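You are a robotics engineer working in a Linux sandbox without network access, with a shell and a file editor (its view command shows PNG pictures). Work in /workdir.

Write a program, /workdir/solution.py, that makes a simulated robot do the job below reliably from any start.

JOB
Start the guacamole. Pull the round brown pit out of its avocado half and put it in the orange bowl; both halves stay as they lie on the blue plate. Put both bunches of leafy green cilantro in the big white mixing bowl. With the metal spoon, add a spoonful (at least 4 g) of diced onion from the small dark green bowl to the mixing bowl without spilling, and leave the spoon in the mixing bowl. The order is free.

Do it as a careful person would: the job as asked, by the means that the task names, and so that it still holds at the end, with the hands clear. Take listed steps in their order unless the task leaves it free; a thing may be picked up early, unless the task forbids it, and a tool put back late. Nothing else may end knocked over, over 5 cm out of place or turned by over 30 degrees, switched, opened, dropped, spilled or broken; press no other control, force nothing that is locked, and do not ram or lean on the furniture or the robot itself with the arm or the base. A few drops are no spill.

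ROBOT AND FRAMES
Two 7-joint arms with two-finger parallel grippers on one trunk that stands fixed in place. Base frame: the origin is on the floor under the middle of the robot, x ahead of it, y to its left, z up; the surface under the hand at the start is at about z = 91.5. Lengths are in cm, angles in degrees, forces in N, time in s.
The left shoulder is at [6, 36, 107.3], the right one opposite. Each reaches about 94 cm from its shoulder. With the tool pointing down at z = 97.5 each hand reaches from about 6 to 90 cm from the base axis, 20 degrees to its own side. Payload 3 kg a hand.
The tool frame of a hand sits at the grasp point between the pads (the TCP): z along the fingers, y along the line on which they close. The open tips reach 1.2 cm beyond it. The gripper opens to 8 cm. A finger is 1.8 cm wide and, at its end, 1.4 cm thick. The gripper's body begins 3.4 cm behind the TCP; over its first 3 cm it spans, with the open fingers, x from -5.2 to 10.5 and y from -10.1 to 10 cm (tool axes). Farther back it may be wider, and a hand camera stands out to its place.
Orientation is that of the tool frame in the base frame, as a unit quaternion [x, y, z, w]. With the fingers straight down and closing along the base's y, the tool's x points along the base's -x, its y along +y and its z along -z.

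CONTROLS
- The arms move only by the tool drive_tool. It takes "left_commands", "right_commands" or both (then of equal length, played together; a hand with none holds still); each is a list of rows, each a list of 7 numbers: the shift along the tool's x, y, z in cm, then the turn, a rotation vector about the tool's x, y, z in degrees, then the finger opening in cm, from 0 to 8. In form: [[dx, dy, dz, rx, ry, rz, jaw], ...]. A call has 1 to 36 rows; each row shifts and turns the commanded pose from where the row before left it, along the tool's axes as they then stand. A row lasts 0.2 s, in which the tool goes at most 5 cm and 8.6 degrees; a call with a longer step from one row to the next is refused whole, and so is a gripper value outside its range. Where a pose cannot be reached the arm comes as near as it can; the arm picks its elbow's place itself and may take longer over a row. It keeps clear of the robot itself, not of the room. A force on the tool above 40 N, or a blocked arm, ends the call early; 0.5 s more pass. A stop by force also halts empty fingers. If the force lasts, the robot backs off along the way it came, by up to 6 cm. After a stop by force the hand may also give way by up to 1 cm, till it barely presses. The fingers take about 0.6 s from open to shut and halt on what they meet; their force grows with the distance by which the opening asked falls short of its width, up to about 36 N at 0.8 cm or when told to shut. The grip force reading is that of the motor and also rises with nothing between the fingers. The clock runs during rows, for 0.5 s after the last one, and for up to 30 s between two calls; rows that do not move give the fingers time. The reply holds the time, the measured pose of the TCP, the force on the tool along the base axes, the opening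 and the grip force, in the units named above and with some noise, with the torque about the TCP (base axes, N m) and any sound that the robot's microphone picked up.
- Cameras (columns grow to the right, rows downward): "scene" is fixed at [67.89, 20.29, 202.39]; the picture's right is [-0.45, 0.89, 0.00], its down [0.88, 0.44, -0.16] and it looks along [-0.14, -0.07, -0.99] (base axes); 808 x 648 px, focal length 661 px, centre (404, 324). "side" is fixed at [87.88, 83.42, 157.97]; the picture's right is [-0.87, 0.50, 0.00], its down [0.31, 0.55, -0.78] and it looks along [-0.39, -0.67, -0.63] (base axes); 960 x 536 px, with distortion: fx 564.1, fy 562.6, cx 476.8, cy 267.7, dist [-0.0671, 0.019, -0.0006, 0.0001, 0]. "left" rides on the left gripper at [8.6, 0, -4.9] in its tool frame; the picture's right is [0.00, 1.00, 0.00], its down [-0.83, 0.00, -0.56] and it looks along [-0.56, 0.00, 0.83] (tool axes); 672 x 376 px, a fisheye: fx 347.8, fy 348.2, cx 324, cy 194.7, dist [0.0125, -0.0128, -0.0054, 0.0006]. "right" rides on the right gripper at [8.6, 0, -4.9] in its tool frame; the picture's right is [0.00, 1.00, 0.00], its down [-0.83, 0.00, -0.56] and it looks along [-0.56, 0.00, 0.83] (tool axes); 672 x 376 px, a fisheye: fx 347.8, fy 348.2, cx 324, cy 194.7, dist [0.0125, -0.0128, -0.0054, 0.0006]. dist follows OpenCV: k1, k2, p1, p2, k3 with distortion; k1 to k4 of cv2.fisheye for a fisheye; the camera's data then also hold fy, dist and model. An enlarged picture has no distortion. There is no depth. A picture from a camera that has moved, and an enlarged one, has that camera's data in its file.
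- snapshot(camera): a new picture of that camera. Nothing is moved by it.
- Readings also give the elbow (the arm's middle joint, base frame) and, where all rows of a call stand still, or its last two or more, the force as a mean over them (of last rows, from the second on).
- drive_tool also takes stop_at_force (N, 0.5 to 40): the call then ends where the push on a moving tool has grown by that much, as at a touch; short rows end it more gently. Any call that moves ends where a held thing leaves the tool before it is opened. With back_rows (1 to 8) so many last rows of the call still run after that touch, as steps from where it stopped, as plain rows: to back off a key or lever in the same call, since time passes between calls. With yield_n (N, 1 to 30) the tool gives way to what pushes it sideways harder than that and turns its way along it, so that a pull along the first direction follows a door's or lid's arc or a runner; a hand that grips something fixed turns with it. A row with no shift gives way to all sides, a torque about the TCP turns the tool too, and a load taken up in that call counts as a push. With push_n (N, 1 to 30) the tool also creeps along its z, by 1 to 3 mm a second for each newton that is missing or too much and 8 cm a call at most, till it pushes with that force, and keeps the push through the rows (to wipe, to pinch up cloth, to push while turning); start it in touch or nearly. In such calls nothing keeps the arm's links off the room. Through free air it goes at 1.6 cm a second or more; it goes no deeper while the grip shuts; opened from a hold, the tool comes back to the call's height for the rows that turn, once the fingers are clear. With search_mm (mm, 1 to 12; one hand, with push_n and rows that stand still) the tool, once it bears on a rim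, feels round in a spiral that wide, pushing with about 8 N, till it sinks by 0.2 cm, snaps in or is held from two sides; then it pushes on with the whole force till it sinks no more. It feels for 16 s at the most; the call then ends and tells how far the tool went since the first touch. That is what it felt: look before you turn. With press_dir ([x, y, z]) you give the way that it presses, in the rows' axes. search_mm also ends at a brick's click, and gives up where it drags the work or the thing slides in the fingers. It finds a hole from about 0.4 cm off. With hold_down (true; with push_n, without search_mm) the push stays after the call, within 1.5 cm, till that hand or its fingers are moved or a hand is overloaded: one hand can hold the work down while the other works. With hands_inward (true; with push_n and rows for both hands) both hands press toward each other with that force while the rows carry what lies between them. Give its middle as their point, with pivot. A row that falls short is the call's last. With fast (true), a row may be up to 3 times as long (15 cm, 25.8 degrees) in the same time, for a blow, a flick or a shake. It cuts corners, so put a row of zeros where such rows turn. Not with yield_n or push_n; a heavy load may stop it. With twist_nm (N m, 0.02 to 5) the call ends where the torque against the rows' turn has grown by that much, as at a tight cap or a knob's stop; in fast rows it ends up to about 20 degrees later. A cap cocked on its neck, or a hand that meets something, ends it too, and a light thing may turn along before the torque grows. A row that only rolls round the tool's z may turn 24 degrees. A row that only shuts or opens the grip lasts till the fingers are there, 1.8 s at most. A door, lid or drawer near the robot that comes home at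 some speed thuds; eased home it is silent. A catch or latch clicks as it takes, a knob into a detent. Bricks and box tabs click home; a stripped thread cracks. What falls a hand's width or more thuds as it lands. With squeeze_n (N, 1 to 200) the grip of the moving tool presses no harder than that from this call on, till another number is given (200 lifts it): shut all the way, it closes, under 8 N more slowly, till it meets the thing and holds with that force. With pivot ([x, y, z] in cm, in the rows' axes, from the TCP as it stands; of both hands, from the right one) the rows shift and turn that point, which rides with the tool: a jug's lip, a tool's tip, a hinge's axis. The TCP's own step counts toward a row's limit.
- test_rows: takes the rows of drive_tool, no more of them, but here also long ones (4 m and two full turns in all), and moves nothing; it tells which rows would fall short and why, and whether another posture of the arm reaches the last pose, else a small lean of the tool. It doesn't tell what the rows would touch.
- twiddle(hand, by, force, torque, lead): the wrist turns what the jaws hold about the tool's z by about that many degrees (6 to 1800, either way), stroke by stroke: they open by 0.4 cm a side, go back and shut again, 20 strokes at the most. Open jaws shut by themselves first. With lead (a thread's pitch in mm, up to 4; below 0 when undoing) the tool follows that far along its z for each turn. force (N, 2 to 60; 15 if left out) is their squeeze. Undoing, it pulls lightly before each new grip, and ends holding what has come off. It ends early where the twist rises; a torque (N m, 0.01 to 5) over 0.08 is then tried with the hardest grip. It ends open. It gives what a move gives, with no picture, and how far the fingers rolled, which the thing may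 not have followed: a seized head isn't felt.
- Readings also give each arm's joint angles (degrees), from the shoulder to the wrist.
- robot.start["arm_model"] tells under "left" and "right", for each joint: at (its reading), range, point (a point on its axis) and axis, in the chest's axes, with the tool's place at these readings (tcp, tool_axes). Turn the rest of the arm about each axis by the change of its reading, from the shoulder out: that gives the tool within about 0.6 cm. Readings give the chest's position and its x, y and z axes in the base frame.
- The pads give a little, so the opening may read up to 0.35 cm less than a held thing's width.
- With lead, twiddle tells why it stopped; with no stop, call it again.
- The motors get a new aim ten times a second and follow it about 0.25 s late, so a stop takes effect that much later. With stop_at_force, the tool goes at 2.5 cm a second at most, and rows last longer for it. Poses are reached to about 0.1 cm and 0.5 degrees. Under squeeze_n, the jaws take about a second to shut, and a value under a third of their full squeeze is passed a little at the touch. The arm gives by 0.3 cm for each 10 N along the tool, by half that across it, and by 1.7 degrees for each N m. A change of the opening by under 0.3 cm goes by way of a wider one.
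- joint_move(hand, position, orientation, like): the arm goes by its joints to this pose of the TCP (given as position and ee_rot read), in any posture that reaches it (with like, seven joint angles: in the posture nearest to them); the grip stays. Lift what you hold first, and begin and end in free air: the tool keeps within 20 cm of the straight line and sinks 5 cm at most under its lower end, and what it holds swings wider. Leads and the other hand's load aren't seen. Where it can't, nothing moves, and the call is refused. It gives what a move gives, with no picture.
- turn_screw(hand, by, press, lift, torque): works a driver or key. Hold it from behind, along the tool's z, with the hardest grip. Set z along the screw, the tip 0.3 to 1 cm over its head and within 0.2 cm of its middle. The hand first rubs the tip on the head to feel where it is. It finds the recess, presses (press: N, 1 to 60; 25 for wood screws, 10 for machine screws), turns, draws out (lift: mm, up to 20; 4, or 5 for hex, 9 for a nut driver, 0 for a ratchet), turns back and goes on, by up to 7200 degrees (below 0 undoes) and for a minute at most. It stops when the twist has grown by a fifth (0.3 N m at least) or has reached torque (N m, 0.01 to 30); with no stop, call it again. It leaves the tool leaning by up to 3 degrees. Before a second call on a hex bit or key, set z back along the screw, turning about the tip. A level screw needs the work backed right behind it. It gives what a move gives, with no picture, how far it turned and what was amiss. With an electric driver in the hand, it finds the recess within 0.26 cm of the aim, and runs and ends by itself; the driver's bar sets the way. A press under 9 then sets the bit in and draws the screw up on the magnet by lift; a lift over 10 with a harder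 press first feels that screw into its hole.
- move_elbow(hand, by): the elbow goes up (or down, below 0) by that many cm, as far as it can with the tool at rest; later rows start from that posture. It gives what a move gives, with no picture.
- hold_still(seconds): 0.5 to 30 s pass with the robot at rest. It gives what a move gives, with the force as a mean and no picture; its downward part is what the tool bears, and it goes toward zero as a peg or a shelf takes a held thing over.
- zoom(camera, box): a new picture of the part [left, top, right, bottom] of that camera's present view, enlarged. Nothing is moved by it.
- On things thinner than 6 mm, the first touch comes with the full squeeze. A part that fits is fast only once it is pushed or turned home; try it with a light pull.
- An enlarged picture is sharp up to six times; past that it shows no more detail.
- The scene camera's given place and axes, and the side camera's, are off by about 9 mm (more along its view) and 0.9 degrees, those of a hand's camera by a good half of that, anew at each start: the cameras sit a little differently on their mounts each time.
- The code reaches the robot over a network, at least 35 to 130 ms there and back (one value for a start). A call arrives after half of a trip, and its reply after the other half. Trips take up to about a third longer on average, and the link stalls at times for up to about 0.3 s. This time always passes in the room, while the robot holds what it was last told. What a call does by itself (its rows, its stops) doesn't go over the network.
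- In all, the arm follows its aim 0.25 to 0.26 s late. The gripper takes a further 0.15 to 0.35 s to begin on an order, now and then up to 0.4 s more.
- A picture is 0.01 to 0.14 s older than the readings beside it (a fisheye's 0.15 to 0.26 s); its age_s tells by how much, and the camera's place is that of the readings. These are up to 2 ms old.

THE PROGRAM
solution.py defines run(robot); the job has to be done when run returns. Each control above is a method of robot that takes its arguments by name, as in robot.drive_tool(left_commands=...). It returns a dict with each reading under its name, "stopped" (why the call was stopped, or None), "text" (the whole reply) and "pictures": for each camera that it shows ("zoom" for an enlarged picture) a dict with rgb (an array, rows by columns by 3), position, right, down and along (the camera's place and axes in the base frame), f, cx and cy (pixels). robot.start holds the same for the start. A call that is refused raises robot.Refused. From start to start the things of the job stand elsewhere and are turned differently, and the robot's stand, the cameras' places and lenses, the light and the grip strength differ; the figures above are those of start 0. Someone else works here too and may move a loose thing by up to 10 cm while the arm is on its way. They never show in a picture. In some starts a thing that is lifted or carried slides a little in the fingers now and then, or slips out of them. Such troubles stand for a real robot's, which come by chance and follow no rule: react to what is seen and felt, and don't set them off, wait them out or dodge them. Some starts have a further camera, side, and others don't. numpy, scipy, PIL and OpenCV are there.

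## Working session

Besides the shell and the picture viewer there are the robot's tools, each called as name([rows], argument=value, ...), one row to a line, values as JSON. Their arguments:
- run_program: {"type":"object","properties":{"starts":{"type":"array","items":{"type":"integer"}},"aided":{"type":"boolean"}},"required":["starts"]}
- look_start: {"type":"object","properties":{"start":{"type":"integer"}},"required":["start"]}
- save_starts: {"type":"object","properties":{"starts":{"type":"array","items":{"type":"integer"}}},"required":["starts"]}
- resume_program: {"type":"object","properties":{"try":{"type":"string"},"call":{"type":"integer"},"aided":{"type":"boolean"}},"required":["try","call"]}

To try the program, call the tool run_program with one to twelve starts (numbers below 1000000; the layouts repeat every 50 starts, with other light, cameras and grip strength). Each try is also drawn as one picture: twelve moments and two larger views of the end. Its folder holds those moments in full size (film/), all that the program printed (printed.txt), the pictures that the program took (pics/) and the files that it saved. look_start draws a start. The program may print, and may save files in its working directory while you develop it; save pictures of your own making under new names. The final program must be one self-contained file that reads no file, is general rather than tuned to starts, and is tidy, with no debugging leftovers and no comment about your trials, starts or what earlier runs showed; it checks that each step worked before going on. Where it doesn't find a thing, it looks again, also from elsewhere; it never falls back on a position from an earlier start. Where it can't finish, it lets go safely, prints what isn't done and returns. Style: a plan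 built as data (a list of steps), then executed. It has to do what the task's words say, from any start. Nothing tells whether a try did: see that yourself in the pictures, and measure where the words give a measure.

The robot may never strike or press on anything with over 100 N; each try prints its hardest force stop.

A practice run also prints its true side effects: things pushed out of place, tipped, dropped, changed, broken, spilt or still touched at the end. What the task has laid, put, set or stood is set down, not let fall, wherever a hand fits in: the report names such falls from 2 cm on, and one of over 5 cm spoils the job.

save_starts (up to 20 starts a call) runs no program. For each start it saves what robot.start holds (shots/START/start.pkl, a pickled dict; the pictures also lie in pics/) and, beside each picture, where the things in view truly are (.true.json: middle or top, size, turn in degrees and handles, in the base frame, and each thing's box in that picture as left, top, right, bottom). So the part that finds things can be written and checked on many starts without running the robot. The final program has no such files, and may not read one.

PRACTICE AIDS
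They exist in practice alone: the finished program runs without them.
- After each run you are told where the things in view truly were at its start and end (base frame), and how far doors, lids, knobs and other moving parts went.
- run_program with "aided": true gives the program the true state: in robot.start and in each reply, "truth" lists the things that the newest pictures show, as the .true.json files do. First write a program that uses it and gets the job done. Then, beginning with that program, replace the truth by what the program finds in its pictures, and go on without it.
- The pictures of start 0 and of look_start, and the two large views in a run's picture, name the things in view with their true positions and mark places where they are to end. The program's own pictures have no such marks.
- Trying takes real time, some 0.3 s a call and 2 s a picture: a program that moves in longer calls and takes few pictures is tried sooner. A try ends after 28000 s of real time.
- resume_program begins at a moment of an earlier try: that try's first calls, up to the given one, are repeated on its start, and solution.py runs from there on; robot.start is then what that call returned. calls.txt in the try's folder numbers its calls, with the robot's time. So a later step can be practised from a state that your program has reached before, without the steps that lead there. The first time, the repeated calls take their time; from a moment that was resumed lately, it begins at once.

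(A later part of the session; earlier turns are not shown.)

View /tmp/ends058_0.png

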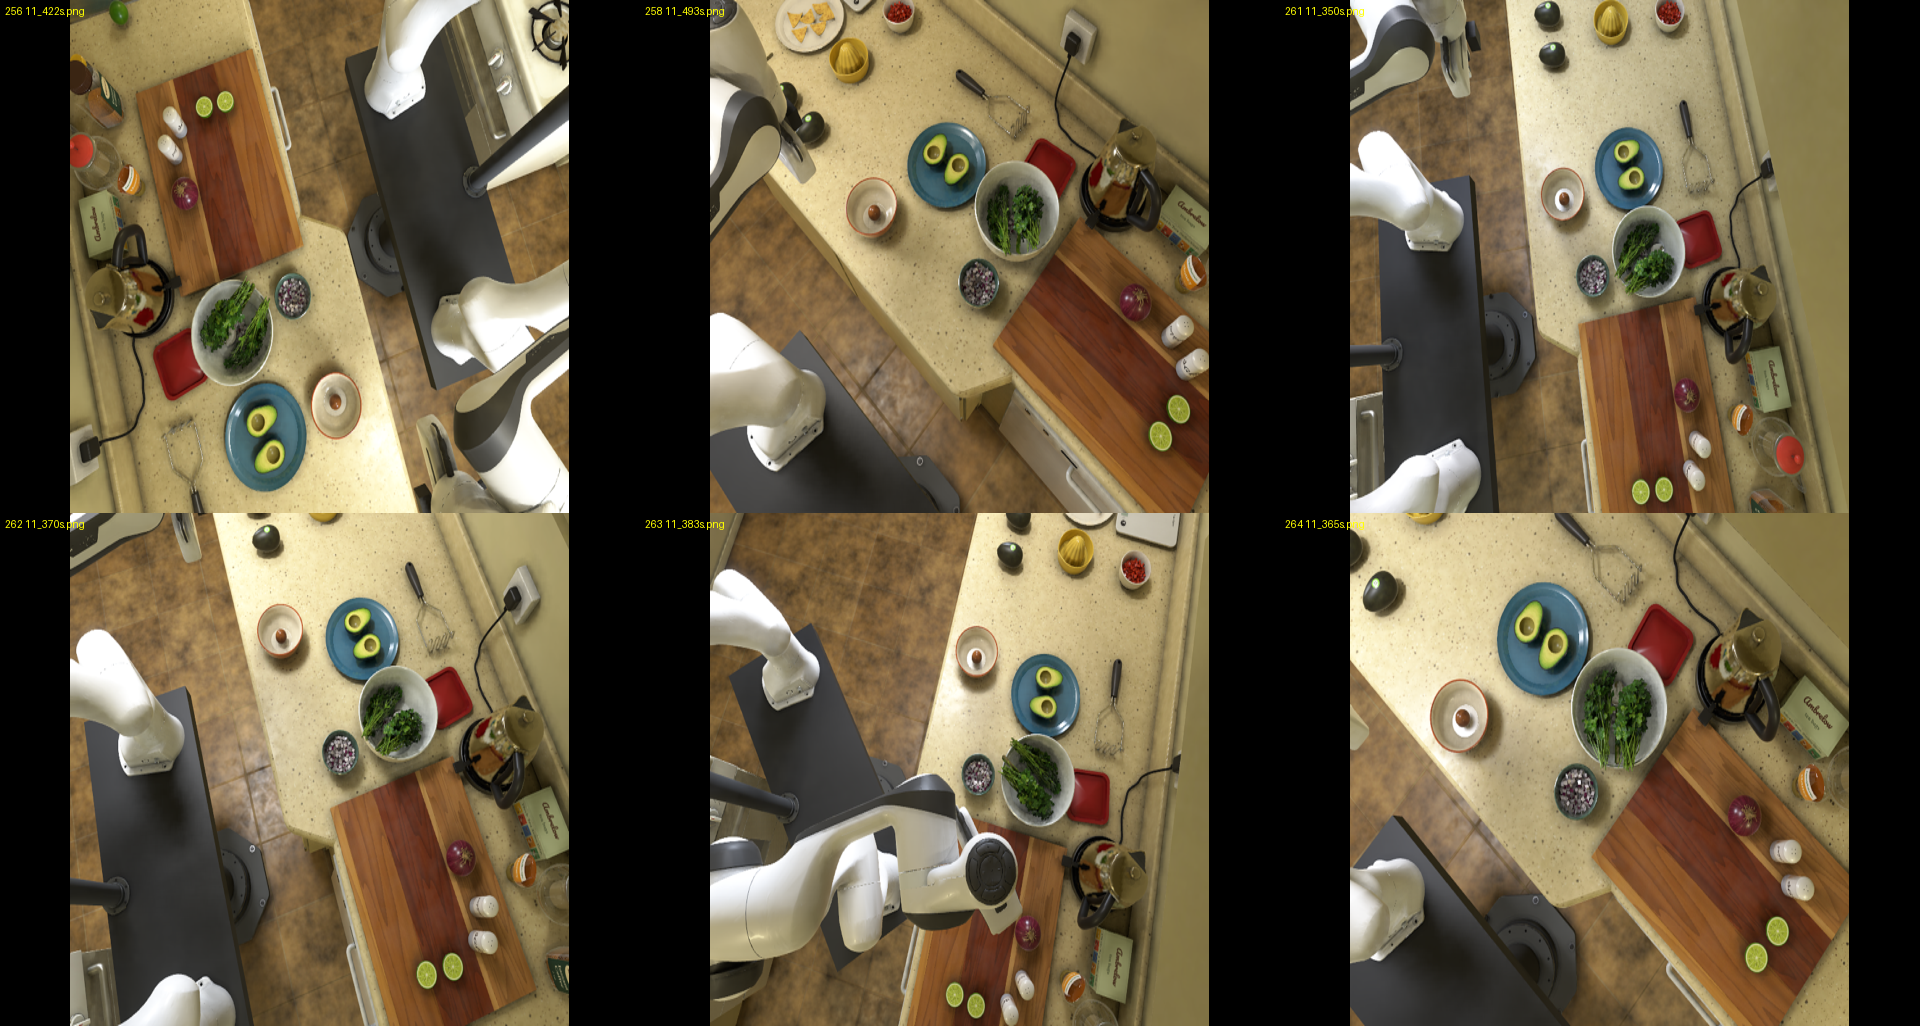

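View /tmp/ends058_1.png

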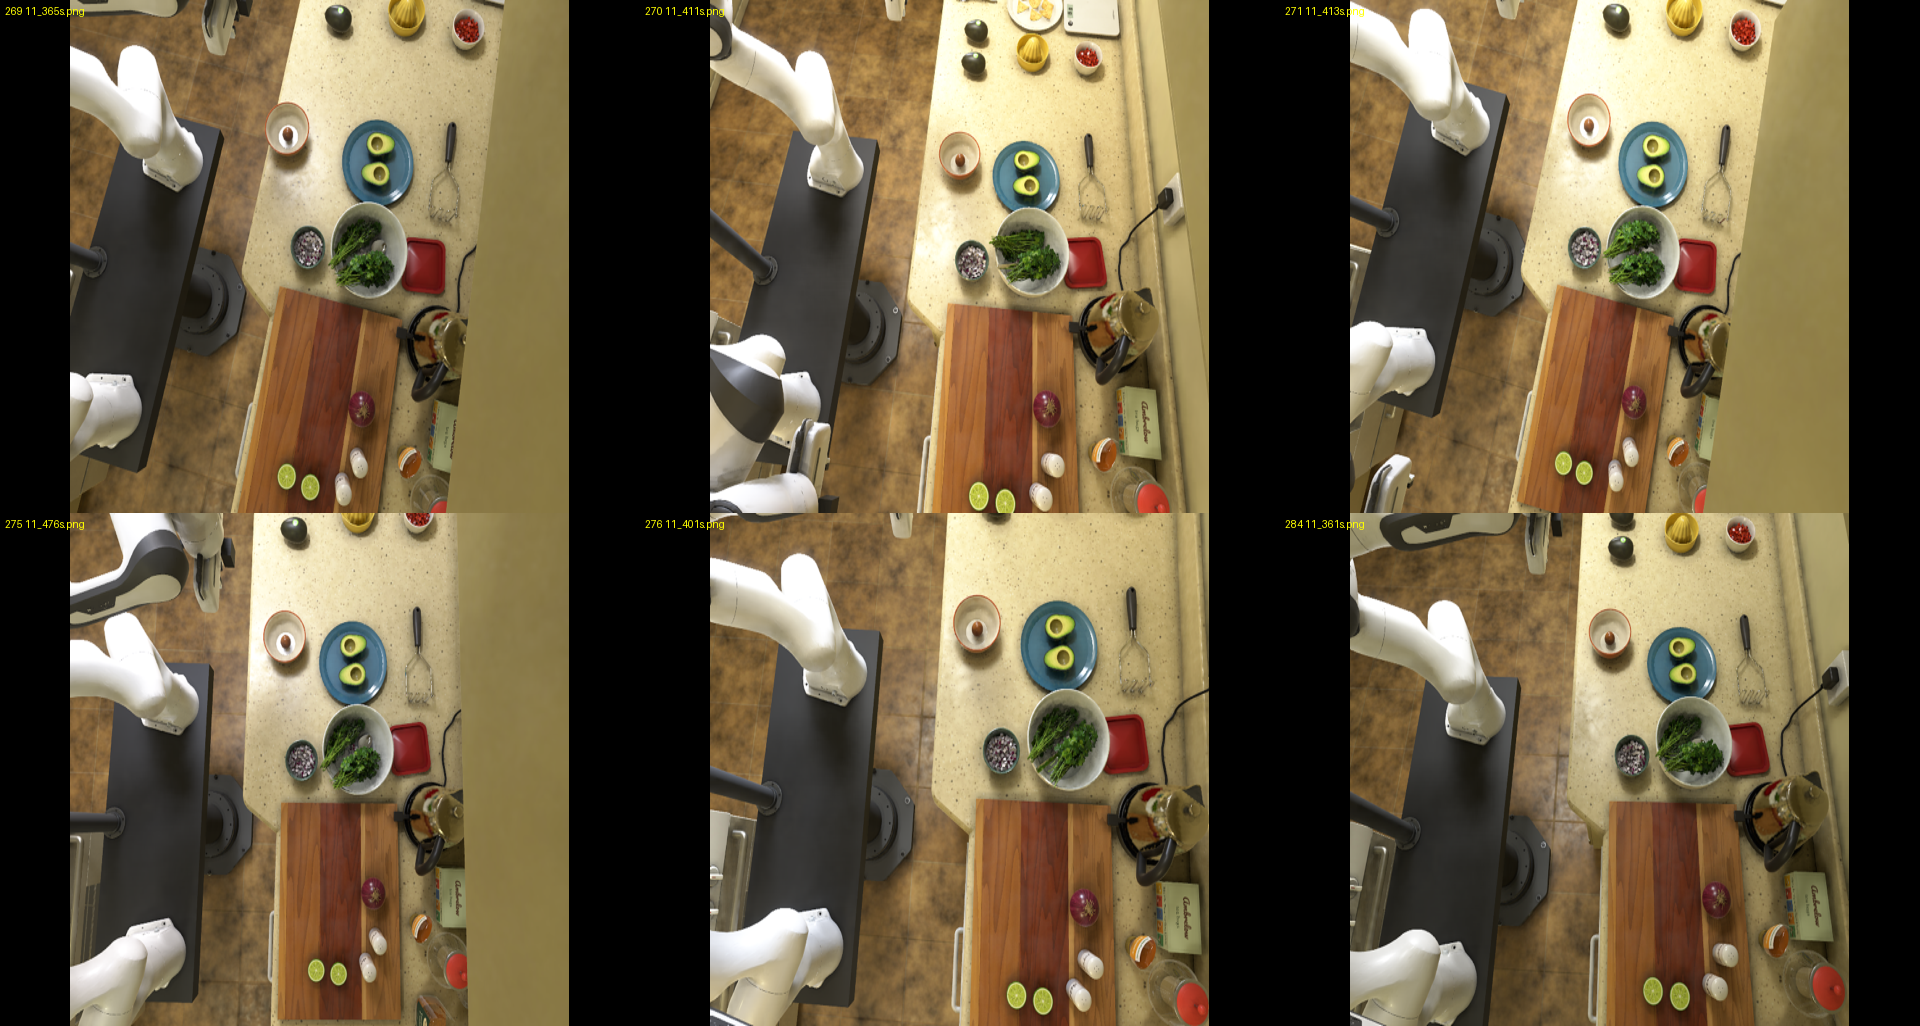

